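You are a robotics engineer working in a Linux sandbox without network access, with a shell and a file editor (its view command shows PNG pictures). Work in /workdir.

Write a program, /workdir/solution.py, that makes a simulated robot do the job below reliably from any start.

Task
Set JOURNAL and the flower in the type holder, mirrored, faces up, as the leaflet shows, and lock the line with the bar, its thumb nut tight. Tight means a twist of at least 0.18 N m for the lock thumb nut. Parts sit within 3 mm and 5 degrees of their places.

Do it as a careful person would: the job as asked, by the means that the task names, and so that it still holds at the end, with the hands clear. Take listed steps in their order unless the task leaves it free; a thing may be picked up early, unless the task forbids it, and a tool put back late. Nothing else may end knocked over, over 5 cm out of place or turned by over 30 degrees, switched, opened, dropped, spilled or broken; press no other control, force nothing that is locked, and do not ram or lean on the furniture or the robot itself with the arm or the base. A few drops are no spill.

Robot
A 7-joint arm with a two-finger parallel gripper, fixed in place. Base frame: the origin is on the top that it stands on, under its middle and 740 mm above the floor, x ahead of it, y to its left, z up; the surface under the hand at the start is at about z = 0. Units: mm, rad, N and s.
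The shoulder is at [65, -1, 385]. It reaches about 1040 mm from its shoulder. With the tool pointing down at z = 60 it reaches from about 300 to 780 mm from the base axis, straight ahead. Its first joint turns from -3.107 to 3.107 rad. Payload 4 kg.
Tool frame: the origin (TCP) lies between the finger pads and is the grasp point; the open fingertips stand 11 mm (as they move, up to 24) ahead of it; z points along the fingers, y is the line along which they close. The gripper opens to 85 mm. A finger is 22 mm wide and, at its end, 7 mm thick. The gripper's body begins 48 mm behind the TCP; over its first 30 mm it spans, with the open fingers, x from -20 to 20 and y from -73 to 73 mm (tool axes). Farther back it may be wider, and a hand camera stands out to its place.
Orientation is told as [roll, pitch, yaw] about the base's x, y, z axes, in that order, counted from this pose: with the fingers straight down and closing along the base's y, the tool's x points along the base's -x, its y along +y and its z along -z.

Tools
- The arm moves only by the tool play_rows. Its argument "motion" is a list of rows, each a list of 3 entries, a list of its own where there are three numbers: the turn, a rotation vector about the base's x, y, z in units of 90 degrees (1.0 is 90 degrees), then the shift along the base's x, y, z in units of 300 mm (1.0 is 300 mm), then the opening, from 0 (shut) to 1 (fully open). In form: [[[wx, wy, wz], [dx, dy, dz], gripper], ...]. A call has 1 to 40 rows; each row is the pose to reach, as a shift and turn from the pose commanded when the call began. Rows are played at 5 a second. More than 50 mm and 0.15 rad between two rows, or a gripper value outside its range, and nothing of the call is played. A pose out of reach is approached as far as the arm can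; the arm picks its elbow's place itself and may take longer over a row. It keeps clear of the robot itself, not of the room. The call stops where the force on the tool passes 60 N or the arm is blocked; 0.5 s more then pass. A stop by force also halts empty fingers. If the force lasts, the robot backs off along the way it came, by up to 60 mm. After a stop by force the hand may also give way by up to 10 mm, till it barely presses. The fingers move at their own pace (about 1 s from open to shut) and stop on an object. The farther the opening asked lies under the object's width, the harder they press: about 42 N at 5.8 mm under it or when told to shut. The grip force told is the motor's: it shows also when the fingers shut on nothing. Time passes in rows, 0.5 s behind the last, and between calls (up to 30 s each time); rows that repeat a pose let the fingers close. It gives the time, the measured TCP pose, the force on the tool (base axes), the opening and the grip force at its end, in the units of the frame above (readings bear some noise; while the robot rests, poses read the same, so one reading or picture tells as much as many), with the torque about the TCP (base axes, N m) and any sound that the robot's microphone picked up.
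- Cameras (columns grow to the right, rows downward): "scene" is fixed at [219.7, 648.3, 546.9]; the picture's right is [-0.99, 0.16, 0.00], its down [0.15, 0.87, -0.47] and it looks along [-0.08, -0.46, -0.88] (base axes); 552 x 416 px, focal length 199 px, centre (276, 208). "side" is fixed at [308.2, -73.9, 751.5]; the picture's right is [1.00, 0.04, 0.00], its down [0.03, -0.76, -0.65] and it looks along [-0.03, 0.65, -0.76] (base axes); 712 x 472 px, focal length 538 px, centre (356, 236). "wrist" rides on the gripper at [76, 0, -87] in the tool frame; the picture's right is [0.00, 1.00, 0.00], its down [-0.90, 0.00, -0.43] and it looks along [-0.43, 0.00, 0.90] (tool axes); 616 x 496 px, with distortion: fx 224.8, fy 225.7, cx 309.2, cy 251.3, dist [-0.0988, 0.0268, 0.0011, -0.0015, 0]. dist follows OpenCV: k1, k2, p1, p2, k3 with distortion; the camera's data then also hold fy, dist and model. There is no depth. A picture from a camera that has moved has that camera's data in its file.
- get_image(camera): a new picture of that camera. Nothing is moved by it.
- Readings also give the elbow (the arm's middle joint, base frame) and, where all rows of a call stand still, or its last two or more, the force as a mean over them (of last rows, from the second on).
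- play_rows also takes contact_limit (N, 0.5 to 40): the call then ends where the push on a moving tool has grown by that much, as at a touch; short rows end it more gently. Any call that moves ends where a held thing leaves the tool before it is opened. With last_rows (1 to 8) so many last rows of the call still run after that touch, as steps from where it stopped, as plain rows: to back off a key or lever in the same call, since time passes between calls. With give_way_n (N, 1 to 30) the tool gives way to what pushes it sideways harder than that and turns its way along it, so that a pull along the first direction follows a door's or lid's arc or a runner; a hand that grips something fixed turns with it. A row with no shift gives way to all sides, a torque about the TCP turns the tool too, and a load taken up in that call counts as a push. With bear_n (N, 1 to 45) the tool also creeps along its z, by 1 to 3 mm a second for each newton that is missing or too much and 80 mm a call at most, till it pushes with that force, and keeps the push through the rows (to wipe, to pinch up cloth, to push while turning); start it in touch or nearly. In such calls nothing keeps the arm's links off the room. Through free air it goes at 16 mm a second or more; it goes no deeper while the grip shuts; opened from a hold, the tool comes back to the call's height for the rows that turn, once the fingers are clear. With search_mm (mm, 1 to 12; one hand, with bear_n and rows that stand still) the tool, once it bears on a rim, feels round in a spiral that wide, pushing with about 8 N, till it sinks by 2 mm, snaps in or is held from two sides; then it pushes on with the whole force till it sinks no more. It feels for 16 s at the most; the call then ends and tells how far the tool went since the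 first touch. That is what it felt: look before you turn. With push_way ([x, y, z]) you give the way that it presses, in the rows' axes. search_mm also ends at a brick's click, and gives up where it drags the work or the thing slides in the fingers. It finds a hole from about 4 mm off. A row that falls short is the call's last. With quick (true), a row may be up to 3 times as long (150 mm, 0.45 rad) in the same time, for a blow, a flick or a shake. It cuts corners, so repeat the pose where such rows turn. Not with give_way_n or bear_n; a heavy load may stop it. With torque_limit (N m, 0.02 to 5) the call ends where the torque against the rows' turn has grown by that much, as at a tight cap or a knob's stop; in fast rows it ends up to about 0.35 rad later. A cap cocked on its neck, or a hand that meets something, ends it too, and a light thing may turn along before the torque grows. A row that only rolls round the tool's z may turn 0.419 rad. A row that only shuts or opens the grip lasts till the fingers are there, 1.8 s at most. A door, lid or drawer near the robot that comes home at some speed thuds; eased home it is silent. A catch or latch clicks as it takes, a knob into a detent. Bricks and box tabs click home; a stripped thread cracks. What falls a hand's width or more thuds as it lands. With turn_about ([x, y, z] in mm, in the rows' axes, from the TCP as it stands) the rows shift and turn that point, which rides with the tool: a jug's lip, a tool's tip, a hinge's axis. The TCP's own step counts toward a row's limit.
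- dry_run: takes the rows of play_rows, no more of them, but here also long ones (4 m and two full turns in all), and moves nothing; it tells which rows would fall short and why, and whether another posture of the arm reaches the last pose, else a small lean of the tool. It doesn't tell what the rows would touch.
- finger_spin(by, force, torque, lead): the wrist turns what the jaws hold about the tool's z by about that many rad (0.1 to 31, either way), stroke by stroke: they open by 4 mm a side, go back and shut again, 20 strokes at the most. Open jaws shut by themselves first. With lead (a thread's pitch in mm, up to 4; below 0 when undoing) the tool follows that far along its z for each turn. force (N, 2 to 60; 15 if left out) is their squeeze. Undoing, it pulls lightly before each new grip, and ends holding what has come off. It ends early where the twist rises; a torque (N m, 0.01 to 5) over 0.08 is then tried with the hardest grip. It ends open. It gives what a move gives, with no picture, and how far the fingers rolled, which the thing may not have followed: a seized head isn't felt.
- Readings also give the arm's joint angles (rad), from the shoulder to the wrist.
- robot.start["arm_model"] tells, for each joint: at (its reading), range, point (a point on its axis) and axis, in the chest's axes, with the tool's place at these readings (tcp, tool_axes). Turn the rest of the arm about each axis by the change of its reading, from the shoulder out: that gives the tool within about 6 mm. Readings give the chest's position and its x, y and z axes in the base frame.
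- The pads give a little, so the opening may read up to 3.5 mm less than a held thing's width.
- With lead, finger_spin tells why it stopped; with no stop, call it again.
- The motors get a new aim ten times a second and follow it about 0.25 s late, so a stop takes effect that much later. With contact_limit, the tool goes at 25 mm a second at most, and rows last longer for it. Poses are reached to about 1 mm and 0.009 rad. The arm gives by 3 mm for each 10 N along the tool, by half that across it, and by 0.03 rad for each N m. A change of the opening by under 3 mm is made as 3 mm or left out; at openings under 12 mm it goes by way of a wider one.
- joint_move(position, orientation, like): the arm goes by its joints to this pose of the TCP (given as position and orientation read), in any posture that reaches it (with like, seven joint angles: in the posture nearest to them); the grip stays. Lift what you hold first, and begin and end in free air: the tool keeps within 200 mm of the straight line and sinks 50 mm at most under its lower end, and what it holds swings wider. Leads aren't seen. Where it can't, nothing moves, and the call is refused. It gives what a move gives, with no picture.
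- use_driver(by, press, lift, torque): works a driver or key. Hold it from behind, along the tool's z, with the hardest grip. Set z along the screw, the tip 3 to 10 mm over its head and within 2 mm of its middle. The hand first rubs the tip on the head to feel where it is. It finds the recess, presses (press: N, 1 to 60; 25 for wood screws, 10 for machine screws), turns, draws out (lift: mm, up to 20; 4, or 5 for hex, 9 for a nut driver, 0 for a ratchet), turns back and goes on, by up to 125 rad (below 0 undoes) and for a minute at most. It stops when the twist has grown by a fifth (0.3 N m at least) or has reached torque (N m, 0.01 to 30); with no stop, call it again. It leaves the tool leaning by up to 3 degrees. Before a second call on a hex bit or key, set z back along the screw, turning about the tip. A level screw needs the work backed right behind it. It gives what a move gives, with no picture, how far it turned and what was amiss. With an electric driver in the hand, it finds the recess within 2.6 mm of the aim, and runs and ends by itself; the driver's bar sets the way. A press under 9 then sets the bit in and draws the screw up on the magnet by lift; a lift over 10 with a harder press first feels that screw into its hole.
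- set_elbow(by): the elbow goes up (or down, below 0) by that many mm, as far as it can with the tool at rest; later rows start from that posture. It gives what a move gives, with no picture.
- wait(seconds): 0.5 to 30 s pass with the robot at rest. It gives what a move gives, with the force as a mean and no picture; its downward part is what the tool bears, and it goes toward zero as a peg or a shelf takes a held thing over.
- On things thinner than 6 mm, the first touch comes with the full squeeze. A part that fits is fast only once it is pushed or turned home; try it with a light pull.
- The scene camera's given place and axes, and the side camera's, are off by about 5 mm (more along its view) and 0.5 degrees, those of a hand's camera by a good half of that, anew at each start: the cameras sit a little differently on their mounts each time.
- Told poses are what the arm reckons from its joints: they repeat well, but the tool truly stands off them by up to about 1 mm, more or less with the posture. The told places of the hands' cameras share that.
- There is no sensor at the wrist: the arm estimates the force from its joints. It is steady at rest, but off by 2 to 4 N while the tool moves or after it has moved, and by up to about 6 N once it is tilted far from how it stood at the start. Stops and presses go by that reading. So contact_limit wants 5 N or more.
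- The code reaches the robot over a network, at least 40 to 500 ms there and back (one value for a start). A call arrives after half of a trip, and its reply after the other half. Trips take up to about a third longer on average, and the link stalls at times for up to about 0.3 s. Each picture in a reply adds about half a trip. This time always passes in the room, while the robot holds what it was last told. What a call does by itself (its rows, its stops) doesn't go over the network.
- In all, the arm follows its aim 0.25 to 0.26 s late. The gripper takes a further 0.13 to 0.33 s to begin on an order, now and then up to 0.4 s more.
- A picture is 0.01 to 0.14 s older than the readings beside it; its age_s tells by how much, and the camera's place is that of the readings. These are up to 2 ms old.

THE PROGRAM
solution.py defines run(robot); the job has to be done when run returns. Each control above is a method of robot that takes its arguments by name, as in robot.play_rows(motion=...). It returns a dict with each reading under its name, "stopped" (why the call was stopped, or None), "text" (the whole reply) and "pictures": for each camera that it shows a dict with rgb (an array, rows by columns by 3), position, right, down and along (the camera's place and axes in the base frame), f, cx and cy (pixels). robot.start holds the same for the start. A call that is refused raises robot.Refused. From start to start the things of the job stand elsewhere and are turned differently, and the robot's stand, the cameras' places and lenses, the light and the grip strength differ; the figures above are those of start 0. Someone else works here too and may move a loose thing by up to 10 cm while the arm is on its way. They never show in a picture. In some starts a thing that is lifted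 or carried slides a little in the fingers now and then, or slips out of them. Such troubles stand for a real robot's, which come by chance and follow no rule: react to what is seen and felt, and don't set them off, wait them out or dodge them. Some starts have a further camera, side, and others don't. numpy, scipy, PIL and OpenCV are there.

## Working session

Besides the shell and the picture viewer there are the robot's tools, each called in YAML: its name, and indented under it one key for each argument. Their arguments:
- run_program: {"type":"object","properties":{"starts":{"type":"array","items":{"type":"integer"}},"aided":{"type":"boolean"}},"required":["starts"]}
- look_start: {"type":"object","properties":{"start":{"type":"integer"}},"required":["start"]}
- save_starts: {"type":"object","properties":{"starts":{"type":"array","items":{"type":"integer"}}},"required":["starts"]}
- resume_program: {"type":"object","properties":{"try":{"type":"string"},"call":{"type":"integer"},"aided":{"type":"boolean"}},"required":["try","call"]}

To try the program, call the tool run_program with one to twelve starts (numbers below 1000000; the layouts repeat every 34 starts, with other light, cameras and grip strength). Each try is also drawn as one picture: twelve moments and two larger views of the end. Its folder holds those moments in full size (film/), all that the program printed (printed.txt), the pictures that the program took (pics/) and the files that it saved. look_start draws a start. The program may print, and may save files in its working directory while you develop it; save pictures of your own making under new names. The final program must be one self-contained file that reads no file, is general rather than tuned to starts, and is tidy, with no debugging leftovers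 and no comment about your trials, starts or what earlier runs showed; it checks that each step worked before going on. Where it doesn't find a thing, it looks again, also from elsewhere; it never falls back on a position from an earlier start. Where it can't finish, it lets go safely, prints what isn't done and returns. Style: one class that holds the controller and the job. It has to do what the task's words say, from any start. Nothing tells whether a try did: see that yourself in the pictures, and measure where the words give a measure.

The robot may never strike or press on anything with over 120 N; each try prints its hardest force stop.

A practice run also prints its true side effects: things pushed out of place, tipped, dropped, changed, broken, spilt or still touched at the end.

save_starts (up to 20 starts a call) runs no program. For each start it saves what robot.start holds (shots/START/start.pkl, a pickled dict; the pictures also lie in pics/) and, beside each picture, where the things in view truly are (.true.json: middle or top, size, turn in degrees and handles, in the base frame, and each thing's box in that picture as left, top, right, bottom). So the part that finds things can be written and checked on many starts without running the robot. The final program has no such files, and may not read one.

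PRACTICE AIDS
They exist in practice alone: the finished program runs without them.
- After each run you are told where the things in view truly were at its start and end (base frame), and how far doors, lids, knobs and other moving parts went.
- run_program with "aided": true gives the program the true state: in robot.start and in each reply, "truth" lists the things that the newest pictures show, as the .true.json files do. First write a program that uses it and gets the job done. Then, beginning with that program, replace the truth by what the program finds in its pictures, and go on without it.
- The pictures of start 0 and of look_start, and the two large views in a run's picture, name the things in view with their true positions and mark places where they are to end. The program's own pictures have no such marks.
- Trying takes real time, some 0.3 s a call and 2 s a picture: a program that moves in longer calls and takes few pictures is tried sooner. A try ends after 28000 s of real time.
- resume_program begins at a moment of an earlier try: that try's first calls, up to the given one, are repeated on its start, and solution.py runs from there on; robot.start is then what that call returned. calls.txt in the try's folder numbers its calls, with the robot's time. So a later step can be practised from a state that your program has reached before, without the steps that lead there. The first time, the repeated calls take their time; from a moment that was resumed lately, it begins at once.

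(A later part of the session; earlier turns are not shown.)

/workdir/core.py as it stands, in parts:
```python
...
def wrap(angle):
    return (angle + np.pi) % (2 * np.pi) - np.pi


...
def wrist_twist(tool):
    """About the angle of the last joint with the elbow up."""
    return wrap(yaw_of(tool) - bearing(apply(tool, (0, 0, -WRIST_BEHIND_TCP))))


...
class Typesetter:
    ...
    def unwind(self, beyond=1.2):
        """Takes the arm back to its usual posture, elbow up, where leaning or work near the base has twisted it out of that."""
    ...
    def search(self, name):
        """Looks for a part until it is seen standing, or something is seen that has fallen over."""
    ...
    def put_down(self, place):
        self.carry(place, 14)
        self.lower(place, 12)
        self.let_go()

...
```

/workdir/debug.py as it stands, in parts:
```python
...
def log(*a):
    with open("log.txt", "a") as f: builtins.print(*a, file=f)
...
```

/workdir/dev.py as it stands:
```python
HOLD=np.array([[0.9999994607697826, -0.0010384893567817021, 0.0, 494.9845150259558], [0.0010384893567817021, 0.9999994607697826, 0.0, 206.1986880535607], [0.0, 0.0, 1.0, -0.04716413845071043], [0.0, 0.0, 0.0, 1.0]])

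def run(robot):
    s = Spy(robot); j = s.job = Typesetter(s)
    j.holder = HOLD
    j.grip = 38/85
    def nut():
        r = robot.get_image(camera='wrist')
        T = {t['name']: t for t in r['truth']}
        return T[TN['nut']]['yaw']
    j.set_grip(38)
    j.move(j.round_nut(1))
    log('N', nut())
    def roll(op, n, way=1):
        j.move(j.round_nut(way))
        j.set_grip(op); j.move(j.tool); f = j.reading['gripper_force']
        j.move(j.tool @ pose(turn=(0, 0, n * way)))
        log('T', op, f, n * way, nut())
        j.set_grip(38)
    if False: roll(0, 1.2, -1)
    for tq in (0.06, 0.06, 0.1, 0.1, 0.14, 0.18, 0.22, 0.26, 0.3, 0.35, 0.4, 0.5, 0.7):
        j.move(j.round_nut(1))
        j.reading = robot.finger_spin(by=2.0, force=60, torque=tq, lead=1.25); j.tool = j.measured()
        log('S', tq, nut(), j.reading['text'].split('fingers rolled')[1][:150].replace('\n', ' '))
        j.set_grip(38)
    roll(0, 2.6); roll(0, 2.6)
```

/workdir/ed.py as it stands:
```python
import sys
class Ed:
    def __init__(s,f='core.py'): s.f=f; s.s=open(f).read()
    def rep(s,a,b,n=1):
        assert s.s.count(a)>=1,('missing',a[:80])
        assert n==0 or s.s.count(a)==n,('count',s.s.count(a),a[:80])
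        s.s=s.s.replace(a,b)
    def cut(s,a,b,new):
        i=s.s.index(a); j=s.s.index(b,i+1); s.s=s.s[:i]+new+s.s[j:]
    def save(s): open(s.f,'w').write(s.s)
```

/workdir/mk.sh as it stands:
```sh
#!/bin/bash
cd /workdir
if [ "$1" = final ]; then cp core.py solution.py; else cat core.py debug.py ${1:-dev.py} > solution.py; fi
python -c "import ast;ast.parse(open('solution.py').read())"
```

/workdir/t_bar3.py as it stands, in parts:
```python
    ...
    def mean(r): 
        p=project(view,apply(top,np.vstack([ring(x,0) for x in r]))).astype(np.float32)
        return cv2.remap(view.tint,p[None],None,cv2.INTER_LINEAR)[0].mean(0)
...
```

```bash
cd /workdir && python - <<'E'
import glob,re,numpy as np
R=[]
for f in glob.glob('runs/02[04]_*/log.txt'):
    for l in open(f):
        m=re.search(r's  (let_go<set_\w+|travel \[|travel<check_line).* j ([-\d.]+) ([-\d.]+) ([-\d.]+) j7 ([-\d.]+)',l)
        if m: R.append([float(x) for x in m.groups()[1:]])
R=np.array(R); print(len(R))
for k,n in enumerate(['j3','j5','j6','j7']): print(n,np.percentile(R[:,k],[0,1,5,25,50,75,95,99,100]))
print((R[:,2]<0).mean(), (abs(R[:,0])>1.3).mean(), (abs(R[:,1])>1.6).mean())
E
```

```text
787
j3 [-1.2   -0.614 -0.3    0.1    0.2    0.4    0.6    0.7    1.   ]
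j5 [-1.4   -0.9   -0.6   -0.4   -0.2   -0.1    0.4    0.714  1.1  ]
j6 [0.  0.2 0.3 0.6 0.7 0.9 1.2 1.3 1.5]
j7 [-1.5   -1.    -0.8   -0.5   -0.2    0.     0.7    1.914  3.1  ]
0.0 0.0 0.0
```

```bash
cd /workdir && python - <<'E'
from ed import Ed
e=Ed()
e.rep('''            return abs(wrap(self.reading["joint angles"][6] - wrist_twist(self.tool))) > beyond
''','''            joints = self.reading["joint angles"]
            return max(abs(wrap(joints[6] - wrist_twist(self.tool))), abs(joints[2]), abs(joints[4]) - 0.4) > beyond
''')
e.rep('''    def drop_off(self):''','''    def put_back(self):
        """Returns the held part to where it was taken, and gives the arm room for another try."""
        try:
            self.put_down(self.places[self.part])
        except Blocked:
            self.drop_off()
        self.unwind(0)

    def drop_off(self):''')
e.rep('''                except Blocked:
                    self.drop_off()
            except Slip:''','''                except Blocked:
                    self.failed.append(expected @ grasp.tool)
                    self.put_back()
            except Slip:''')
e.save()
E
: > dev.py; ./mk.sh
```

```text
(no output)
```

run_program:
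  starts: [142,143,144,145,146,147,148,149,150,151,152,153]

```text
start 142: the program ran to its end; ended at 733 s after 301 calls; force stops 0; side effects: none; picture: runs/034_start142/film.png
truly, at the start (base frame, mm): letter j type middle [749.0, 215.0, 17.0], turned -17.0 degrees; letter o type middle [691.0, 183.0, 17.0], turned -17.0 degrees; letter u type middle [633.0, 150.0, 17.0], turned -17.0 degrees; letter r type middle [735.0, 169.0, 17.0], turned -17.0 degrees; letter n type middle [647.0, 196.0, 17.0], turned -17.0 degrees; letter a type middle [617.0, 256.0, 17.0], turned -17.0 degrees; letter l type middle [603.0, 210.0, 17.0], turned -17.0 degrees; flower type middle [677.0, 137.0, 17.0], turned -17.0 degrees; lock bar middle [375.0, 395.0, 5.0], turned 135.0 degrees; lock thumb nut middle [171.0, 206.0, 6.0], turned -169.0 degrees; letter t type middle [589.0, 164.0, 17.0], turned -17.0 degrees; type case middle [669.0, 189.0, 6.0], turned -17.0 degrees; letter d type middle [661.0, 242.0, 17.0], turned -17.0 degrees; letter e type middle [705.0, 228.0, 17.0], turned -17.0 degrees
truly, at the end (base frame, mm): letter j type middle [482.0, 206.0, 52.0], turned 0.0 degrees; letter o type middle [468.0, 206.0, 52.0], turned 0.0 degrees; letter u type middle [453.0, 206.0, 52.0], turned 0.0 degrees; letter r type middle [438.0, 206.0, 52.0], turned 0.0 degrees; letter n type middle [423.0, 206.0, 52.0], turned 0.0 degrees; letter a type middle [406.0, 206.0, 52.0], turned 0.0 degrees; letter l type middle [391.0, 206.0, 52.0], turned 0.0 degrees; flower type middle [375.0, 206.0, 52.0], turned 0.0 degrees; lock bar middle [335.0, 206.0, 44.0], turned 0.0 degrees; lock thumb nut middle [325.0, 206.0, 55.0], turned -133.0 degrees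; letter t type middle [589.0, 164.0, 17.0], turned -17.0 degrees; leaflet middle [400.0, 548.0, 133.0], turned -3.0 degrees; letter d type middle [661.0, 242.0, 17.0], turned -17.0 degrees; type case middle [669.0, 189.0, 6.0], turned -17.0 degrees; foil proof board middle [40.0, 436.0, 2.0], turned 6.0 degrees; letter e type middle [705.0, 228.0, 17.0], turned -17.0 degrees

start 143: the program ran to its end; ended at 747 s after 297 calls; force stops 0; side effects: none; picture: runs/034_start143/film.png
truly, at the start (base frame, mm): letter j type middle [776.0, 307.0, 17.0], turned 5.0 degrees; letter o type middle [734.0, 256.0, 17.0], turned 5.0 degrees; letter u type middle [692.0, 204.0, 17.0], turned 5.0 degrees; letter r type middle [780.0, 259.0, 17.0], turned 5.0 degrees; letter n type middle [688.0, 252.0, 17.0], turned 5.0 degrees; letter a type middle [639.0, 296.0, 17.0], turned 5.0 degrees; letter l type middle [643.0, 248.0, 17.0], turned 5.0 degrees; flower type middle [738.0, 208.0, 17.0], turned 5.0 degrees; lock bar middle [194.0, 326.0, 5.0], turned -140.0 degrees; lock thumb nut middle [420.0, 180.0, 6.0], turned 142.0 degrees; letter t type middle [647.0, 200.0, 17.0], turned 5.0 degrees
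truly, at the end (base frame, mm): letter j type middle [532.0, 256.0, 52.0], turned 0.0 degrees; letter o type middle [518.0, 256.0, 52.0], turned 0.0 degrees; letter u type middle [502.0, 256.0, 52.0], turned 0.0 degrees; letter r type middle [488.0, 256.0, 52.0], turned 0.0 degrees; letter n type middle [473.0, 256.0, 52.0], turned 0.0 degrees; letter a type middle [457.0, 256.0, 52.0], turned 0.0 degrees; letter l type middle [442.0, 256.0, 52.0], turned 0.0 degrees; flower type middle [426.0, 256.0, 52.0], turned 0.0 degrees; lock bar middle [385.0, 256.0, 44.0], turned 0.0 degrees; lock thumb nut middle [375.0, 256.0, 55.0], turned -176.0 degrees; letter t type middle [647.0, 200.0, 17.0], turned 5.0 degrees; leaflet middle [574.0, 535.0, 133.0], turned 15.0 degrees; letter d type middle [685.0, 300.0, 17.0], turned 5.0 degrees; type case middle [711.0, 254.0, 6.0], turned 5.0 degrees; letter e type middle [730.0, 304.0, 17.0], turned 5.0 degrees; foil proof board middle [90.0, 486.0, 2.0], turned 6.0 degrees

start 144: the program ran to its end; ended at 710 s after 284 calls; force stops 0; side effects: none; picture: runs/034_start144/film.png
truly, at the start (base frame, mm): letter j type middle [748.0, 303.0, 17.0], turned -15.0 degrees; letter o type middle [691.0, 269.0, 17.0], turned -15.0 degrees; letter u type middle [634.0, 234.0, 17.0], turned -15.0 degrees; letter r type middle [736.0, 256.0, 17.0], turned -15.0 degrees; letter n type middle [647.0, 281.0, 17.0], turned -15.0 degrees; letter a type middle [615.0, 339.0, 17.0], turned -15.0 degrees; letter l type middle [603.0, 293.0, 17.0], turned -15.0 degrees; flower type middle [679.0, 222.0, 17.0], turned -15.0 degrees; lock bar middle [419.0, 329.0, 5.0], turned -170.0 degrees; lock thumb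 nut middle [346.0, 36.0, 6.0], turned -93.0 degrees; leaflet middle [390.0, 531.0, 133.0], turned -4.0 degrees; foil proof board middle [40.0, 436.0, 2.0], turned 6.0 degrees
truly, at the end (base frame, mm): letter j type middle [482.0, 206.0, 52.0], turned 0.0 degrees; letter o type middle [468.0, 206.0, 52.0], turned 0.0 degrees; letter u type middle [453.0, 206.0, 52.0], turned 0.0 degrees; letter r type middle [438.0, 206.0, 52.0], turned 0.0 degrees; letter n type middle [423.0, 206.0, 52.0], turned 0.0 degrees; letter a type middle [406.0, 206.0, 52.0], turned 0.0 degrees; letter l type middle [391.0, 206.0, 52.0], turned 0.0 degrees; flower type middle [375.0, 206.0, 52.0], turned 0.0 degrees; lock bar middle [334.0, 206.0, 44.0], turned 0.0 degrees; lock thumb nut middle [325.0, 206.0, 55.0], turned -83.0 degrees; letter t type middle [590.0, 247.0, 17.0], turned -15.0 degrees; leaflet middle [390.0, 531.0, 133.0], turned -4.0 degrees; letter d type middle [660.0, 327.0, 17.0], turned -15.0 degrees; type case middle [669.0, 275.0, 6.0], turned -15.0 degrees; foil proof board middle [40.0, 436.0, 2.0], turned 6.0 degrees; letter e type middle [704.0, 315.0, 17.0], turned -15.0 degrees

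start 145: the program ran to its end; ended at 662 s after 302 calls; force stops 0; side effects: none; picture: runs/034_start145/film.png
truly, at the start (base frame, mm): letter j type middle [698.0, 342.0, 17.0], turned 34.0 degrees; letter o type middle [687.0, 277.0, 17.0], turned 34.0 degrees; letter u type middle [675.0, 211.0, 17.0], turned 34.0 degrees; letter r type middle [725.0, 302.0, 17.0], turned 34.0 degrees; letter n type middle [648.0, 251.0, 17.0], turned 34.0 degrees; letter a type middle [583.0, 266.0, 17.0], turned 34.0 degrees; letter l type middle [610.0, 226.0, 17.0], turned 34.0 degrees; flower type middle [713.0, 237.0, 17.0], turned 34.0 degrees; lock bar middle [408.0, 336.0, 5.0], turned 9.0 degrees; lock thumb nut middle [371.0, 112.0, 6.0], turned 67.0 degrees
truly, at the end (base frame, mm): letter j type middle [482.0, 256.0, 52.0], turned 0.0 degrees; letter o type middle [468.0, 256.0, 52.0], turned 0.0 degrees; letter u type middle [452.0, 256.0, 52.0], turned 0.0 degrees; letter r type middle [438.0, 256.0, 52.0], turned 0.0 degrees; letter n type middle [423.0, 256.0, 52.0], turned 0.0 degrees; letter a type middle [406.0, 256.0, 52.0], turned 0.0 degrees; letter l type middle [391.0, 256.0, 52.0], turned 0.0 degrees; flower type middle [376.0, 256.0, 52.0], turned 0.0 degrees; lock bar middle [335.0, 256.0, 44.0], turned 0.0 degrees; lock thumb nut middle [325.0, 256.0, 55.0], turned 142.0 degrees; leaflet middle [378.0, 538.0, 133.0], turned 5.0 degrees; letter d type middle [622.0, 291.0, 17.0], turned 34.0 degrees; letter t type middle [636.0, 186.0, 17.0], turned 34.0 degrees; letter e type middle [660.0, 317.0, 17.0], turned 34.0 degrees; type case middle [667.0, 264.0, 6.0], turned 34.0 degrees; foil proof board middle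 [40.0, 486.0, 2.0], turned 6.0 degrees

start 146: the program ran to its end; ended at 706 s after 287 calls; force stops 0; side effects: none; picture: runs/034_start146/film.png
truly, at the start (base frame, mm): letter j type middle [681.0, 207.0, 17.0], turned 32.0 degrees; letter o type middle [668.0, 142.0, 17.0], turned 32.0 degrees; letter u type middle [654.0, 77.0, 17.0], turned 32.0 degrees; letter r type middle [707.0, 166.0, 17.0], turned 32.0 degrees; letter n type middle [629.0, 118.0, 17.0], turned 32.0 degrees; letter a type middle [564.0, 134.0, 17.0], turned 32.0 degrees; letter l type middle [590.0, 93.0, 17.0], turned 32.0 degrees; flower type middle [693.0, 101.0, 17.0], turned 32.0 degrees; lock bar middle [224.0, 305.0, 5.0], turned -141.0 degrees; lock thumb nut middle [530.0, 346.0, 6.0], turned -4.0 degrees; leaflet middle [528.0, 558.0, 133.0], turned -12.0 degrees; letter d type middle [603.0, 158.0, 17.0], turned 32.0 degrees; letter e type middle [642.0, 183.0, 17.0], turned 32.0 degrees; foil proof board middle [90.0, 486.0, 2.0], turned 6.0 degrees; type case middle [648.0, 130.0, 6.0], turned 32.0 degrees
truly, at the end (base frame, mm): letter j type middle [532.0, 256.0, 52.0], turned 0.0 degrees; letter o type middle [518.0, 256.0, 52.0], turned 0.0 degrees; letter u type middle [503.0, 256.0, 52.0], turned 0.0 degrees; letter r type middle [488.0, 256.0, 52.0], turned 0.0 degrees; letter n type middle [473.0, 256.0, 52.0], turned 0.0 degrees; letter a type middle [457.0, 256.0, 52.0], turned 0.0 degrees; letter l type middle [441.0, 256.0, 52.0], turned 0.0 degrees; flower type middle [425.0, 256.0, 52.0], turned 0.0 degrees; lock bar middle [384.0, 256.0, 44.0], turned 0.0 degrees; lock thumb nut middle [375.0, 256.0, 55.0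], turned 57.0 degrees; letter d type middle [603.0, 158.0, 17.0], turned 32.0 degrees; letter e type middle [642.0, 183.0, 17.0], turned 32.0 degrees; leaflet middle [528.0, 558.0, 133.0], turned -12.0 degrees; type case middle [648.0, 130.0, 6.0], turned 32.0 degrees; letter t type middle [615.0, 52.0, 17.0], turned 32.0 degrees; foil proof board middle [90.0, 486.0, 2.0], turned 6.0 degrees

start 147: the program ran to its end; ended at 695 s after 288 calls; force stops 0; side effects: none; picture: runs/034_start147/film.png
truly, at the start (base frame, mm): letter j type middle [509.0, 593.0, 17.0], turned 40.0 degrees; letter o type middle [504.0, 527.0, 17.0], turned 40.0 degrees; letter u type middle [499.0, 460.0, 17.0], turned 40.0 degrees; letter r type middle [539.0, 556.0, 17.0], turned 40.0 degrees; letter n type middle [469.0, 497.0, 17.0], turned 40.0 degrees; letter a type middle [402.0, 505.0, 17.0], turned 40.0 degrees; letter l type middle [433.0, 468.0, 17.0], turned 40.0 degrees; flower type middle [535.0, 490.0, 17.0], turned 40.0 degrees; lock bar middle [359.0, 340.0, 5.0], turned -81.0 degrees; lock thumb nut middle [244.0, 204.0, 6.0], turned -63.0 degrees; leaflet middle [102.0, 517.0, 133.0], turned 34.0 degrees; letter d type middle [438.0, 534.0, 17.0], turned 40.0 degrees; letter t type middle [464.0, 431.0, 17.0], turned 40.0 degrees; letter e type middle [473.0, 564.0, 17.0], turned 40.0 degrees; foil proof board middle [-139.0, 266.0, 2.0], turned 51.0 degrees; type case middle [486.0, 512.0, 6.0], turned 40.0 degrees
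truly, at the end (base frame, mm): letter j type middle [337.0, 416.0, 52.0], turned 45.0 degrees; letter o type middle [327.0, 406.0, 52.0], turned 45.0 degrees; letter u type middle [316.0, 395.0, 52.0], turned 45.0 degrees; letter r type middle [306.0, 385.0, 52.0], turned 45.0 degrees; letter n type middle [295.0, 374.0, 52.0], turned 45.0 degrees; letter a type middle [283.0, 362.0, 52.0], turned 45.0 degrees; letter l type middle [272.0, 351.0, 52.0], turned 45.0 degrees; flower type middle [261.0, 340.0, 52.0], turned 45.0 degrees; lock bar middle [232.0, 311.0, 44.0], turned 45.0 degrees; lock thumb nut middle [225.0, 305.0, 55.0], turned -106.0 degrees; leaflet middle [102.0, 517.0, 133.0], turned 34.0 degrees; letter t type middle [464.0, 431.0, 17.0], turned 40.0 degrees; letter d type middle [438.0, 534.0, 17.0], turned 40.0 degrees; type case middle [486.0, 512.0, 6.0], turned 40.0 degrees; letter e type middle [473.0, 564.0, 17.0], turned 40.0 degrees; foil proof board middle [-139.0, 266.0, 2.0], turned 51.0 degrees

start 148: the program ran to its end; ended at 682 s after 292 calls; force stops 0; side effects: none; picture: runs/034_start148/film.png
truly, at the start (base frame, mm): letter j type middle [654.0, 123.0, 17.0], turned 5.0 degrees; letter o type middle [612.0, 72.0, 17.0], turned 5.0 degrees; letter u type middle [570.0, 20.0, 17.0], turned 5.0 degrees; letter r type middle [658.0, 75.0, 17.0], turned 5.0 degrees; letter n type middle [566.0, 68.0, 17.0], turned 5.0 degrees; letter a type middle [516.0, 112.0, 17.0], turned 5.0 degrees; letter l type middle [521.0, 64.0, 17.0], turned 5.0 degrees; flower type middle [616.0, 24.0, 17.0], turned 5.0 degrees; lock bar middle [328.0, 81.0, 5.0], turned 56.0 degrees; lock thumb nut middle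 [291.0, 253.0, 6.0], turned -73.0 degrees; letter t type middle [525.0, 16.0, 17.0], turned 5.0 degrees; letter d type middle [562.0, 116.0, 17.0], turned 5.0 degrees; letter e type middle [608.0, 119.0, 17.0], turned 5.0 degrees; type case middle [589.0, 70.0, 6.0], turned 5.0 degrees
truly, at the end (base frame, mm): letter j type middle [532.0, 206.0, 52.0], turned 0.0 degrees; letter o type middle [518.0, 206.0, 52.0], turned 0.0 degrees; letter u type middle [502.0, 206.0, 52.0], turned -1.0 degrees; letter r type middle [487.0, 206.0, 52.0], turned -1.0 degrees; letter n type middle [472.0, 207.0, 52.0], turned 0.0 degrees; letter a type middle [456.0, 207.0, 52.0], turned 0.0 degrees; letter l type middle [441.0, 206.0, 52.0], turned 0.0 degrees; flower type middle [425.0, 206.0, 52.0], turned 0.0 degrees; lock bar middle [385.0, 206.0, 44.0], turned 0.0 degrees; lock thumb nut middle [375.0, 206.0, 55.0], turned -23.0 degrees; letter d type middle [562.0, 116.0, 17.0], turned 5.0 degrees; letter t type middle [524.0, 16.0, 17.0], turned 5.0 degrees; letter e type middle [608.0, 119.0, 17.0], turned 5.0 degrees; type case middle [589.0, 70.0, 6.0], turned 5.0 degrees; leaflet middle [539.0, 493.0, 133.0], turned -10.0 degrees; foil proof board middle [90.0, 436.0, 2.0], turned 6.0 degrees

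start 149: the program ran to its end; ended at 757 s after 345 calls; force stops 0; side effects: none; picture: runs/034_start149/film.png
truly, at the start (base frame, mm): letter j type middle [809.0, 135.0, 17.0], turned -36.0 degrees; letter o type middle [744.0, 124.0, 17.0], turned -36.0 degrees; letter u type middle [678.0, 112.0, 17.0], turned -36.0 degrees; letter r type middle [781.0, 96.0, 17.0], turned -36.0 degrees; letter n type middle [707.0, 151.0, 17.0], turned -36.0 degrees; letter a type middle [698.0, 217.0, 17.0], turned -36.0 degrees; letter l type middle [670.0, 178.0, 17.0], turned -36.0 degrees; flower type middle [715.0, 85.0, 17.0], turned -36.0 degrees; lock bar middle [275.0, 313.0, 5.0], turned -46.0 degrees; lock thumb nut middle [239.0, 51.0, 6.0], turned -1.0 degrees; leaflet middle [544.0, 489.0, 133.0], turned -5.0 degrees; foil proof board middle [90.0, 386.0, 2.0], turned 6.0 degrees
truly, at the end (base frame, mm): letter j type middle [532.0, 156.0, 52.0], turned 0.0 degrees; letter o type middle [518.0, 157.0, 52.0], turned 0.0 degrees; letter u type middle [503.0, 156.0, 52.0], turned 0.0 degrees; letter r type middle [488.0, 157.0, 52.0], turned 0.0 degrees; letter n type middle [473.0, 156.0, 52.0], turned 0.0 degrees; letter a type middle [456.0, 157.0, 52.0], turned 0.0 degrees; letter l type middle [441.0, 157.0, 52.0], turned 0.0 degrees; flower type middle [426.0, 156.0, 52.0], turned 0.0 degrees; lock bar middle [385.0, 156.0, 44.0], turned 0.0 degrees; lock thumb nut middle [375.0, 156.0, 55.0], turned 54.0 degrees; letter t type middle [641.0, 140.0, 17.0], turned -36.0 degrees; leaflet middle [544.0, 489.0, 133.0], turned -5.0 degrees; type case middle [725.0, 137.0, 6.0], turned -36.0 degrees; letter d type middle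 [735.0, 190.0, 17.0], turned -36.0 degrees; foil proof board middle [90.0, 386.0, 2.0], turned 6.0 degrees; letter e type middle [772.0, 162.0, 17.0], turned -36.0 degrees

start 150: the program ran to its end; ended at 772 s after 324 calls; force stops 0; side effects: none; picture: runs/034_start150/film.png
truly, at the start (base frame, mm): letter j type middle [417.0, -104.0, 17.0], turned -126.0 degrees; letter o type middle [406.0, -38.0, 17.0], turned -126.0 degrees; letter u type middle [394.0, 27.0, 17.0], turned -126.0 degrees; letter r type middle [378.0, -75.0, 17.0], turned -126.0 degrees; letter n type middle [433.0, -1.0, 17.0], turned -126.0 degrees; letter a type middle [499.0, 7.0, 17.0], turned -126.0 degrees; letter l type middle [460.0, 36.0, 17.0], turned -126.0 degrees; flower type middle [367.0, -10.0, 17.0], turned -126.0 degrees; lock bar middle [581.0, 441.0, 5.0], turned 62.0 degrees; lock thumb nut middle [504.0, 255.0, 6.0], turned -47.0 degrees; letter d type middle [471.0, -30.0, 17.0], turned -126.0 degrees; letter e type middle [444.0, -67.0, 17.0], turned -126.0 degrees; letter t type middle [421.0, 64.0, 17.0], turned -126.0 degrees; type case middle [419.0, -20.0, 6.0], turned -126.0 degrees; leaflet middle [821.0, -6.0, 133.0], turned -128.0 degrees
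truly, at the end (base frame, mm): letter j type middle [512.0, 150.0, 52.0], turned -135.0 degrees; letter o type middle [522.0, 159.0, 52.0], turned -136.0 degrees; letter u type middle [533.0, 171.0, 52.0], turned -136.0 degrees; letter r type middle [543.0, 181.0, 52.0], turned -136.0 degrees; letter n type middle [554.0, 191.0, 52.0], turned -136.0 degrees; letter a type middle [565.0, 204.0, 52.0], turned -135.0 degrees; letter l type middle [576.0, 214.0, 52.0], turned -135.0 degrees; flower type middle [587.0, 225.0, 52.0], turned -135.0 degrees; lock bar middle [616.0, 254.0, 44.0], turned -136.0 degrees; lock thumb nut middle [623.0, 261.0, 55.0], turned 30.0 degrees; letter t type middle [421.0, 64.0, 17.0], turned -126.0 degrees; leaflet middle [821.0, -6.0, 133.0], turned -128.0 degrees; letter d type middle [471.0, -30.0, 17.0], turned -126.0 degrees; type case middle [419.0, -20.0, 6.0], turned -126.0 degrees; letter e type middle [444.0, -67.0, 17.0], turned -126.0 degrees; foil proof board middle [987.0, 300.0, 2.0], turned -129.0 degrees

start 151: the program ran to its end; ended at 688 s after 289 calls; force stops 0; side effects: none; picture: runs/034_start151/film.png
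truly, at the start (base frame, mm): letter j type middle [614.0, 226.0, 17.0], turned 33.0 degrees; letter o type middle [601.0, 161.0, 17.0], turned 33.0 degrees; letter u type middle [588.0, 96.0, 17.0], turned 33.0 degrees; letter r type middle [639.0, 186.0, 17.0], turned 33.0 degrees; letter n type middle [562.0, 136.0, 17.0], turned 33.0 degrees; letter a type middle [497.0, 152.0, 17.0], turned 33.0 degrees; letter l type middle [523.0, 112.0, 17.0], turned 33.0 degrees; flower type middle [626.0, 121.0, 17.0], turned 33.0 degrees; lock bar middle [343.0, 350.0, 5.0], turned 77.0 degrees; lock thumb nut middle [469.0, 385.0, 6.0], turned 122.0 degrees; letter e type middle [575.0, 202.0, 17.0], turned 33.0 degrees; letter d type middle [536.0, 177.0, 17.0], turned 33.0 degrees; type case middle [581.0, 149.0, 6.0], turned 33.0 degrees; letter t type middle [549.0, 71.0, 17.0], turned 33.0 degrees; leaflet middle [472.0, 550.0, 133.0], turned -2.0 degrees
truly, at the end (base frame, mm): letter j type middle [482.0, 256.0, 52.0], turned 0.0 degrees; letter o type middle [468.0, 256.0, 52.0], turned 0.0 degrees; letter u type middle [453.0, 256.0, 52.0], turned 0.0 degrees; letter r type middle [438.0, 256.0, 52.0], turned 0.0 degrees; letter n type middle [423.0, 256.0, 52.0], turned 0.0 degrees; letter a type middle [407.0, 256.0, 52.0], turned 0.0 degrees; letter l type middle [392.0, 256.0, 52.0], turned 0.0 degrees; flower type middle [376.0, 256.0, 52.0], turned 0.0 degrees; lock bar middle [335.0, 256.0, 44.0], turned 0.0 degrees; lock thumb nut middle [325.0, 256.0, 55.0], turned 172.0 degrees; letter d type middle [536.0, 177.0, 17.0], turned 33.0 degrees; letter e type middle [575.0, 202.0, 17.0], turned 33.0 degrees; leaflet middle [472.0, 550.0, 133.0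], turned -2.0 degrees; type case middle [581.0, 149.0, 6.0], turned 33.0 degrees; letter t type middle [549.0, 71.0, 17.0], turned 33.0 degrees; foil proof board middle [40.0, 486.0, 2.0], turned 6.0 degrees

start 152: the program ran to its end; ended at 738 s after 299 calls; force stops 0; side effects: none; picture: runs/034_start152/film.png
truly, at the start (base frame, mm): letter j type middle [759.0, -101.0, 17.0], turned 24.0 degrees; letter o type middle [737.0, -164.0, 17.0], turned 24.0 degrees; letter u type middle [714.0, -226.0, 17.0], turned 24.0 degrees; letter r type middle [779.0, -145.0, 17.0], turned 24.0 degrees; letter n type middle [694.0, -182.0, 17.0], turned 24.0 degrees; letter a type middle [633.0, -157.0, 17.0], turned 24.0 degrees; letter l type middle [652.0, -201.0, 17.0], turned 24.0 degrees; flower type middle [756.0, -208.0, 17.0], turned 24.0 degrees; lock bar middle [532.0, -135.0, 5.0], turned 48.0 degrees; lock thumb nut middle [260.0, -91.0, 6.0], turned -42.0 degrees; letter t type middle [672.0, -245.0, 17.0], turned 24.0 degrees
truly, at the end (base frame, mm): letter j type middle [632.0, -44.0, 52.0], turned 0.0 degrees; letter o type middle [618.0, -44.0, 52.0], turned 0.0 degrees; letter u type middle [602.0, -44.0, 52.0], turned 0.0 degrees; letter r type middle [588.0, -44.0, 52.0], turned 0.0 degrees; letter n type middle [573.0, -44.0, 52.0], turned 0.0 degrees; letter a type middle [556.0, -44.0, 52.0], turned 0.0 degrees; letter l type middle [541.0, -44.0, 52.0], turned 0.0 degrees; flower type middle [526.0, -44.0, 52.0], turned 0.0 degrees; lock bar middle [485.0, -44.0, 44.0], turned 0.0 degrees; lock thumb nut middle [475.0, -44.0, 55.0], turned 25.0 degrees; letter d type middle [675.0, -138.0, 17.0],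 turned 24.0 degrees; letter e type middle [717.0, -120.0, 17.0], turned 24.0 degrees; letter t type middle [672.0, -245.0, 17.0], turned 24.0 degrees; type case middle [716.0, -173.0, 6.0], turned 24.0 degrees; leaflet middle [677.0, 280.0, 133.0], turned 7.0 degrees; foil proof board middle [190.0, 186.0, 2.0], turned 6.0 degrees

start 153: the program ran to its end; ended at 819 s after 300 calls; force stops 0; side effects: none; picture: runs/034_start153/film.png
truly, at the start (base frame, mm): letter j type middle [789.0, 198.0, 17.0], turned 31.0 degrees; letter o type middle [774.0, 134.0, 17.0], turned 31.0 degrees; letter u type middle [759.0, 69.0, 17.0], turned 31.0 degrees; letter r type middle [813.0, 157.0, 17.0], turned 31.0 degrees; letter n type middle [734.0, 110.0, 17.0], turned 31.0 degrees; letter a type middle [670.0, 128.0, 17.0], turned 31.0 degrees; letter l type middle [695.0, 87.0, 17.0], turned 31.0 degrees; flower type middle [798.0, 92.0, 17.0], turned 31.0 degrees; lock bar middle [289.0, 300.0, 5.0], turned -121.0 degrees; lock thumb nut middle [467.0, 325.0, 6.0], turned -73.0 degrees
truly, at the end (base frame, mm): letter j type middle [582.0, 257.0, 52.0], turned 0.0 degrees; letter o type middle [568.0, 256.0, 52.0], turned 0.0 degrees; letter u type middle [553.0, 256.0, 52.0], turned 0.0 degrees; letter r type middle [538.0, 256.0, 52.0], turned 0.0 degrees; letter n type middle [523.0, 256.0, 52.0], turned 0.0 degrees; letter a type middle [506.0, 257.0, 52.0], turned 0.0 degrees; letter l type middle [491.0, 257.0, 52.0], turned 0.0 degrees; flower type middle [476.0, 256.0, 52.0], turned -1.0 degrees; lock bar middle [434.0, 257.0, 44.0], turned 0.0 degrees; lock thumb nut middle [425.0, 256.0, 55.0], turned -52.0 degrees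; leaflet middle [497.0, 553.0, 133.0], turned 7.0 degrees; letter d type middle [710.0, 151.0, 17.0], turned 31.0 degrees; letter e type middle [749.0, 175.0, 17.0], turned 31.0 degrees; letter t type middle [719.0, 45.0, 17.0], turned 31.0 degrees; type case middle [754.0, 122.0, 6.0], turned 31.0 degrees; foil proof board middle [140.0, 486.0, 2.0], turned 6.0 degrees
```

```bash
cd /workdir && python summ.py 034
```

```text
034_start142 J:Sp O:p U:p R:p N:p A:p L:p flo:p bar:p[-20.1] nut:iSpg[0.3]p[-4.8]ttttttttttttttTT | END [] cpu 23 
034_start143 J:Sp O:p U:p R:pp N:p A:p L:p flo:p bar:iSp[-19.7] nut:p[-4.8]ttttttttttttttTT | END [] cpu 27 
034_start144 J:Sp O:p U:p R:p N:p A:p L:p flo:p bar:p[-19.9] nut:p[-4.8]ttttttttttttttTT | END [] cpu 23 
034_start145 J:Sp O:p U:xx?iSp R:p N:p A:p L:p flo:p bar:p[-19.2] nut:p[0.6][-4.6]ttttttttttttttTT | END [] cpu 35 
034_start146 J:Sp O:p U:p R:p N:p A:p L:p flo:p bar:iSp[-20.1] nut:p[-4.9]ttttttttttttttTT | END [] cpu 25 
034_start147 J:Sp O:pp U:p R:p N:p A:p L:p flo:p bar:p[-18.6] nut:p[-4.5]ttttttttttttttTT | END [] cpu 21 
034_start148 J:Sp O:p U:p R:p N:p A:xx?Sp L:p flo:p[2.0] bar:p[-20.2] nut:p[-4.6]ttttttttttttttTtT | END [] cpu 31 
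034_start149 J:Sp O:p U:p R:xx?Sp N:p A:p L:p flo:p bar:p!iSp[-18.1] nut:iSpg[0.2]p[-0.2][0.4]ttttttttttttttTT | END [] cpu 38 
034_start150 J:Sp O:pp U:p R:p N:p A:p L:p flo:p bar:pgpgp[-19.6]d7 nut:p[-5.2]ttttttttttttttTT | END [] cpu 25 
034_start151 J:Sp O:pp U:p R:p N:p A:p L:p flo:p bar:p[-18.3] nut:p[0.1][-4.7]ttttttttttttttTT | END [] cpu 23 
034_start152 J:Sp O:p U:p R:p N:p A:p L:p flo:p bar:p[-20.4] nut:iSpg[-0.1]p[-5.3]ttttttttttttttTT | END [] cpu 23 
034_start153 J:Sp O:p U:p R:pp N:p A:p L:p flo:p bar:iSp[-19.8] nut:p[-4.7]ttttttttttttttTtT | END [] cpu 24 
```

```bash
cd /workdir && sed -n '/===== U/,/===== R/p' runs/034_start145/log.txt | cut -c1-200 | grep -v "^[0-9]* pic" | head -30; echo; sed -n '/===== nut/,/finger_spin/p' runs/034_start149/log.txt | cut -c1-220 | grep -v "^[0-9]* pic" | tail -22; echo; sed -n '/===== bar/,/===== nut/p' runs/034_start150/log.txt | cut -c1-220 | grep  "PLAN\|FREE\|SIGHT\|dry"
```

```text
===== U
   PLAN U (-4.5 0.0 36.2|0.0 t0.0) fits
58 93s  travel [650.6, 193.0, 116.2] e[ 0.2 -1.1 -0. ] F [-1.3, -1.5, 0.4] o 32.8 0.0 j 0.2 -0.2 1.0 j7 0.4 
   SIGHT U True [0.9, 0.94] (279.9 -44.3 5.0|35.2 t0.0) 
60 96s  feel<pick [671.1, 208.2, 80.8] e[-0.1 -0.4 -0.4] F [0.5, -2.0, 0.3] o 32.8 0.1 j 0.2 -0.2 1.0 j7 0.4 
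61 98s  feel<pick [671.2, 208.5, 41.1] e[-0.  -0.1 -0.1] F [1.0, -1.1, 0.7] o 32.8 0.0 j 0.2 -0.2 0.9 j7 0.4 
62 100s  set_grip<pick [671.2, 208.4, 41.1] e[-0.  -0.2 -0.1] F [0.9, -1.2, 0.8] o 0.0 27.3 j 0.2 -0.2 0.9 j7 0.4 
63 102s  set_grip<pick [671.2, 208.4, 41.1] e[-0.  -0.2 -0.1] F [1.0, -1.1, 0.6] o 32.8 0.1 j 0.2 -0.2 0.9 j7 0.4 
64 103s  pick [671.3, 208.5, 111.2] e[ 0.1 -0.1 -0. ] F [-0.1, -0.4, 0.2] o 32.8 0.1 j 0.2 -0.2 1.1 j7 0.4 
   PLAN U (-2.1 0.0 37.9|0.0 t11.5) fits
66 104s  travel [664.8, 203.6, 121.9] e[-0.6 -0.9  0.5] F [-0.1, 1.3, -0.7] o 32.8 0.1 j 0.2 -0.1 1.5 j7 0.3 
   SIGHT U False [0.32, 0.26] (279.9 -44.3 5.0|35.2 t0.0) 
69 106s  travel<search [641.7, 200.4, 180.1] e[-0.1  0.6  0.1] F [0.8, -1.8, -0.7] o 32.8 0.0 j 0.2 -0.2 1.1 j7 0.1 
   SUSPECTS (190.7 8.1 5.0|0.0 t0.0) 0.73 (192.0 8.8 5.0|0.0 t0.0) 0.71
72 117s  travel<inspect [517.9, 230.0, 110.4] e[0.1 0.4 0.4] F [0.5, -1.5, 0.4] o 32.8 0.1 j 0.2 -0.2 0.7 j7 0.2 
   INSPECT True [0.97, 0.95, 0.94, 0.89] None None
   SEARCH U (287.9 19.7 5.0|42.2 t0.0) missing [] None
   PLAN U (-4.5 0.0 36.2|0.0 t0.0) fits
75 120s  travel [660.8, 255.5, 115.2] e[-0.3  0.1 -1. ] F [-0.4, -1.1, 1.2] o 32.8 0.0 j 0.1 -0.1 1.1 j7 0.4 
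   SIGHT U True [0.88, 0.91] (287.9 19.4 5.0|44.2 t0.0) 
77 123s  feel<pick [679.3, 271.8, 81.2] e[-0.4 -0.  -0. ] F [0.6, -1.1, 2.0] o 32.8 0.0 j 0.1 -0.1 1.1 j7 0.4 
78 126s  feel<pick [679.2, 272.3, 41.0] e[-0.5  0.5 -0.2] F [0.3, -0.8, 1.1] o 32.8 0.1 j 0.1 -0.1 1.1 j7 0.4 
79 127s  set_grip<pick [679.5, 272.2, 41.3] e[-0.2  0.4  0.1] F [0.0, 0.2, 1.6] o 16.8 34.0 j 0.1 -0.1 1.1 j7 0.4 
80 131s  carry<set_type [428.0, 195.1, 97.2] e[ 0.1 -0.6  0.5] F [0.1, -0.8, -1.1] o 16.8 34.6 j 0.2 -0.4 0.5 j7 -0.1 
81 132s  carry<set_type [427.3, 255.9, 97.1] e[-0.6  0.2  0.3] F [-0.6, -1.8, 0.0] o 16.8 33.6 j 0.3 -0.4 0.5 j7 -0.3 
82 133s  set_type [427.8, 256.0, 92.8] e[-0.1  0.3 -0.4] F [-0.6, -0.9, 0.2] o 16.8 33.7 j 0.3 -0.4 0.5 j7 -0.3 
83 135s  feel<lower [428.4, 255.7, 76.3] e[0.5 0.  3.1] F [0.7, -1.8, 2.6] o 16.8 34.2 j 0.2 -0.4 0.5 j7 -0.2 ["stopped in row 8: the force on the tool changed by as much as was asked; the commanded p
84 136s  lower<set_type [428.4, 255.7, 76.3] e[ 0.5  0.  -0.2] F [0.8, -1.8, 2.5] o 16.8 33.7 j 0.2 -0.4 0.5 j7 -0.2 
   LOWER 0.1
   GAUGE U [0.84] (37.8 0.0 40.0|-0.2 t0.1) held [ 4.52  0.   36.26]  

   LOWER 0.2
241 359s  set_grip<let_go [431.9, 20.3, 29.1] e[ 0.1  0.3 -0.2] F [0.8, -2.1, -1.0] o 34.3 0.1 j 0.3 -0.4 0.8 j7 0.3 
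242 360s  let_go<put_down [439.8, 20.8, 102.5] e[-0.5  0.8 -0.3] F [2.0, 0.5, -1.5] o 34.3 0.0 j 0.4 -0.4 1.0 j7 0.3 
   PLAN nut (0.0 0.0 26.6|15.0 t0.0) fits
244 362s  travel [404.6, 20.2, 102.1] e[-0.4  0.2  0.5] F [2.6, 0.9, 1.7] o 40.3 0.0 j 0.4 -0.8 0.4 j7 0.7 
   SIGHT nut True [0.95] (-14.3 -135.6 0.0|-14.8 t0.0) 
246 365s  feel<pick [430.0, 21.5, 66.4] e[ 0.3  0.5 -0.2] F [-0.7, 0.3, 0.4] o 40.3 0.0 j 0.3 -0.8 0.3 j7 0.7 
247 368s  feel<pick [429.5, 20.8, 26.3] e[-0.2 -0.2 -0.3] F [0.7, -1.2, 0.5] o 40.3 0.1 j 0.2 -0.9 0.2 j7 0.8 
248 370s  set_grip<pick [429.5, 20.8, 26.2] e[-0.2 -0.2 -0.4] F [0.9, -1.2, 0.6] o 23.9 39.3 j 0.2 -0.9 0.2 j7 0.8 
249 374s  carry<onto_stud [374.6, 156.8, 94.2] e[ 0.4  0.  -0.4] F [0.9, -1.0, -0.6] o 23.9 38.5 j 0.0 -0.1 0.3 j7 1.4 
   GAUGE nut [0.96] (-69.9 0.1 67.6|100.9 t0.3) held [ 0.08 -0.   26.61]  
251 375s  onto_stud<set_nut [374.3, 156.9, 91.3] e[ 0.1  0.2 -0.3] F [1.0, -0.9, 0.1] o 23.9 38.9 j 0.0 -0.1 0.3 j7 1.4 
252 376s  feel<lower [374.7, 157.0, 86.4] e[ 0.5  0.3 11.8] F [2.1, -0.3, 1.9] o 23.9 39.1 j 0.0 -0.1 0.2 j7 1.4 ["stopped in row 4: the force on the tool changed by as much as was asked; the commanded pose now lies on t
253 378s  lower<onto_stud [373.0, 156.5, 86.3] e[-1.2 -0.2 -0.3] F [2.7, -0.1, 1.7] o 23.9 39.3 j 0.0 -0.1 0.2 j7 1.4 
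   LOWER -0.2
   GAUGE nut [0.96] (-71.6 0.2 60.2|101.3 t0.3) held [ 0.45 -0.   26.14]  
255 379s  onto_stud<set_nut [374.4, 156.0, 90.6] e[ 0.1 -0.3 -0.5] F [1.8, 0.9, 1.3] o 23.9 38.6 j 0.0 -0.1 0.3 j7 1.4 
256 380s  feel<lower [373.4, 156.4, 86.5] e[-0.9  0.1 12.4] F [0.9, -0.9, 3.1] o 23.9 38.3 j 0.0 -0.1 0.2 j7 1.4 ["stopped in row 4: the force on the tool changed by as much as was asked; the commanded pose now lies on t
257 381s  lower<onto_stud [374.3, 155.6, 86.3] e[ 0.  -0.7 -0.4] F [1.2, -0.2, 2.5] o 23.9 39.0 j 0.0 -0.1 0.2 j7 1.4 
   LOWER 0.4
258 399s  onto_stud<set_nut [374.7, 155.4, 80.1] e[ 0.4 -0.9 -6.6] F [2.8, -2.1, 5.0] o 23.9 39.0 j 0.0 -0.1 0.2 j7 1.4 ['the tool went since the first touch: [0.0, 0.0, -1.1]']
259 407s finger_spin spin<set_nut [372.2, 157.6, 77.8]  F [1.1, 0.8, 1.1] o 36.4 0.1 j 0.3 -0.9 0.3 j7 -0.5 ['fingers rolled: 2.601', 'strokes: 2']

   PLAN bar (-10.0 0.0 27.7|0.0 t0.0) STAGE
   SIGHT bar True [0.97, 0.94] (-167.2 -158.3 0.0|-163.5 t0.0) 
   FREE_SPOT (-13.4 -197.0 0.0|-59.7 t0.0) (454.7 357.4 27.7|165.0 t0.0)
191 dry would fall short: row 24, 25, 26 (row 24: joint 7 at its end (1 is at the shoulder); short by 1.0 mm and 1.239 rad; another posture of the arm reaches the last pose)
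192 dry would fall short: row 24, 25, 26 (row 24: joint 7 at its end (1 is at the shoulder); short by 2.0 mm and 1.274 rad; another posture of the arm reaches the last pose)
193 dry would fall short: row 24, 25, 26 (row 24: joint 7 at its end (1 is at the shoulder); short by 0.0 mm and 1.204 rad; another posture of the arm reaches the last pose)
194 dry would fall short: row 24, 25, 26 (row 24: joint 7 at its end (1 is at the shoulder); short by 0.0 mm and 1.309 rad; another posture of the arm reaches the last pose)
195 dry would fall short: row 24, 25, 26 (row 24: joint 7 at its end (1 is at the shoulder); short by 2.0 mm and 1.152 rad; another posture of the arm reaches the last pose)
196 dry would fall short: row 24, 25, 26 (row 24: joint 7 at its end (1 is at the shoulder); short by 0.0 mm and 1.344 rad; another posture of the arm reaches the last pose)
197 dry would fall short: row 24, 25, 26 (row 24: joint 7 at its end (1 is at the shoulder); short by 0.0 mm and 1.134 rad; another posture of the arm reaches the last pose)
   PLAN bar (0.0 0.0 22.7|-90.0 t0.0) STAGE
   SIGHT bar True [0.93, 0.9] (-13.4 -196.7 0.0|-60.2 t0.0) 
   FREE_SPOT (-13.4 -197.0 0.0|-29.7 t0.0) (445.0 360.0 22.7|105.0 t0.0)
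   PLAN bar (-10.0 0.0 27.7|180.0 t0.0) fits
   SIGHT bar True [0.96, 0.94] (-13.7 -197.1 0.0|-29.7 t0.0) 
```

```bash
cd /workdir && python - <<'E'
from ed import Ed
e=Ed()
e.rep("if sunk > 8:","if sunk > 9:")
e.rep("if not 2 < sunk <= 8:","if not 2 < sunk <= 9:")
e.save()
E
(echo "DROPS=list(SEATS); ONLY=list(SEATS); CHANCE=0.3; TIMES=1; NEAR=25; TILT=0.3; SEED=1"; cat dev_drops.py) > dev.py; ./mk.sh
```

```text
(no output)
```

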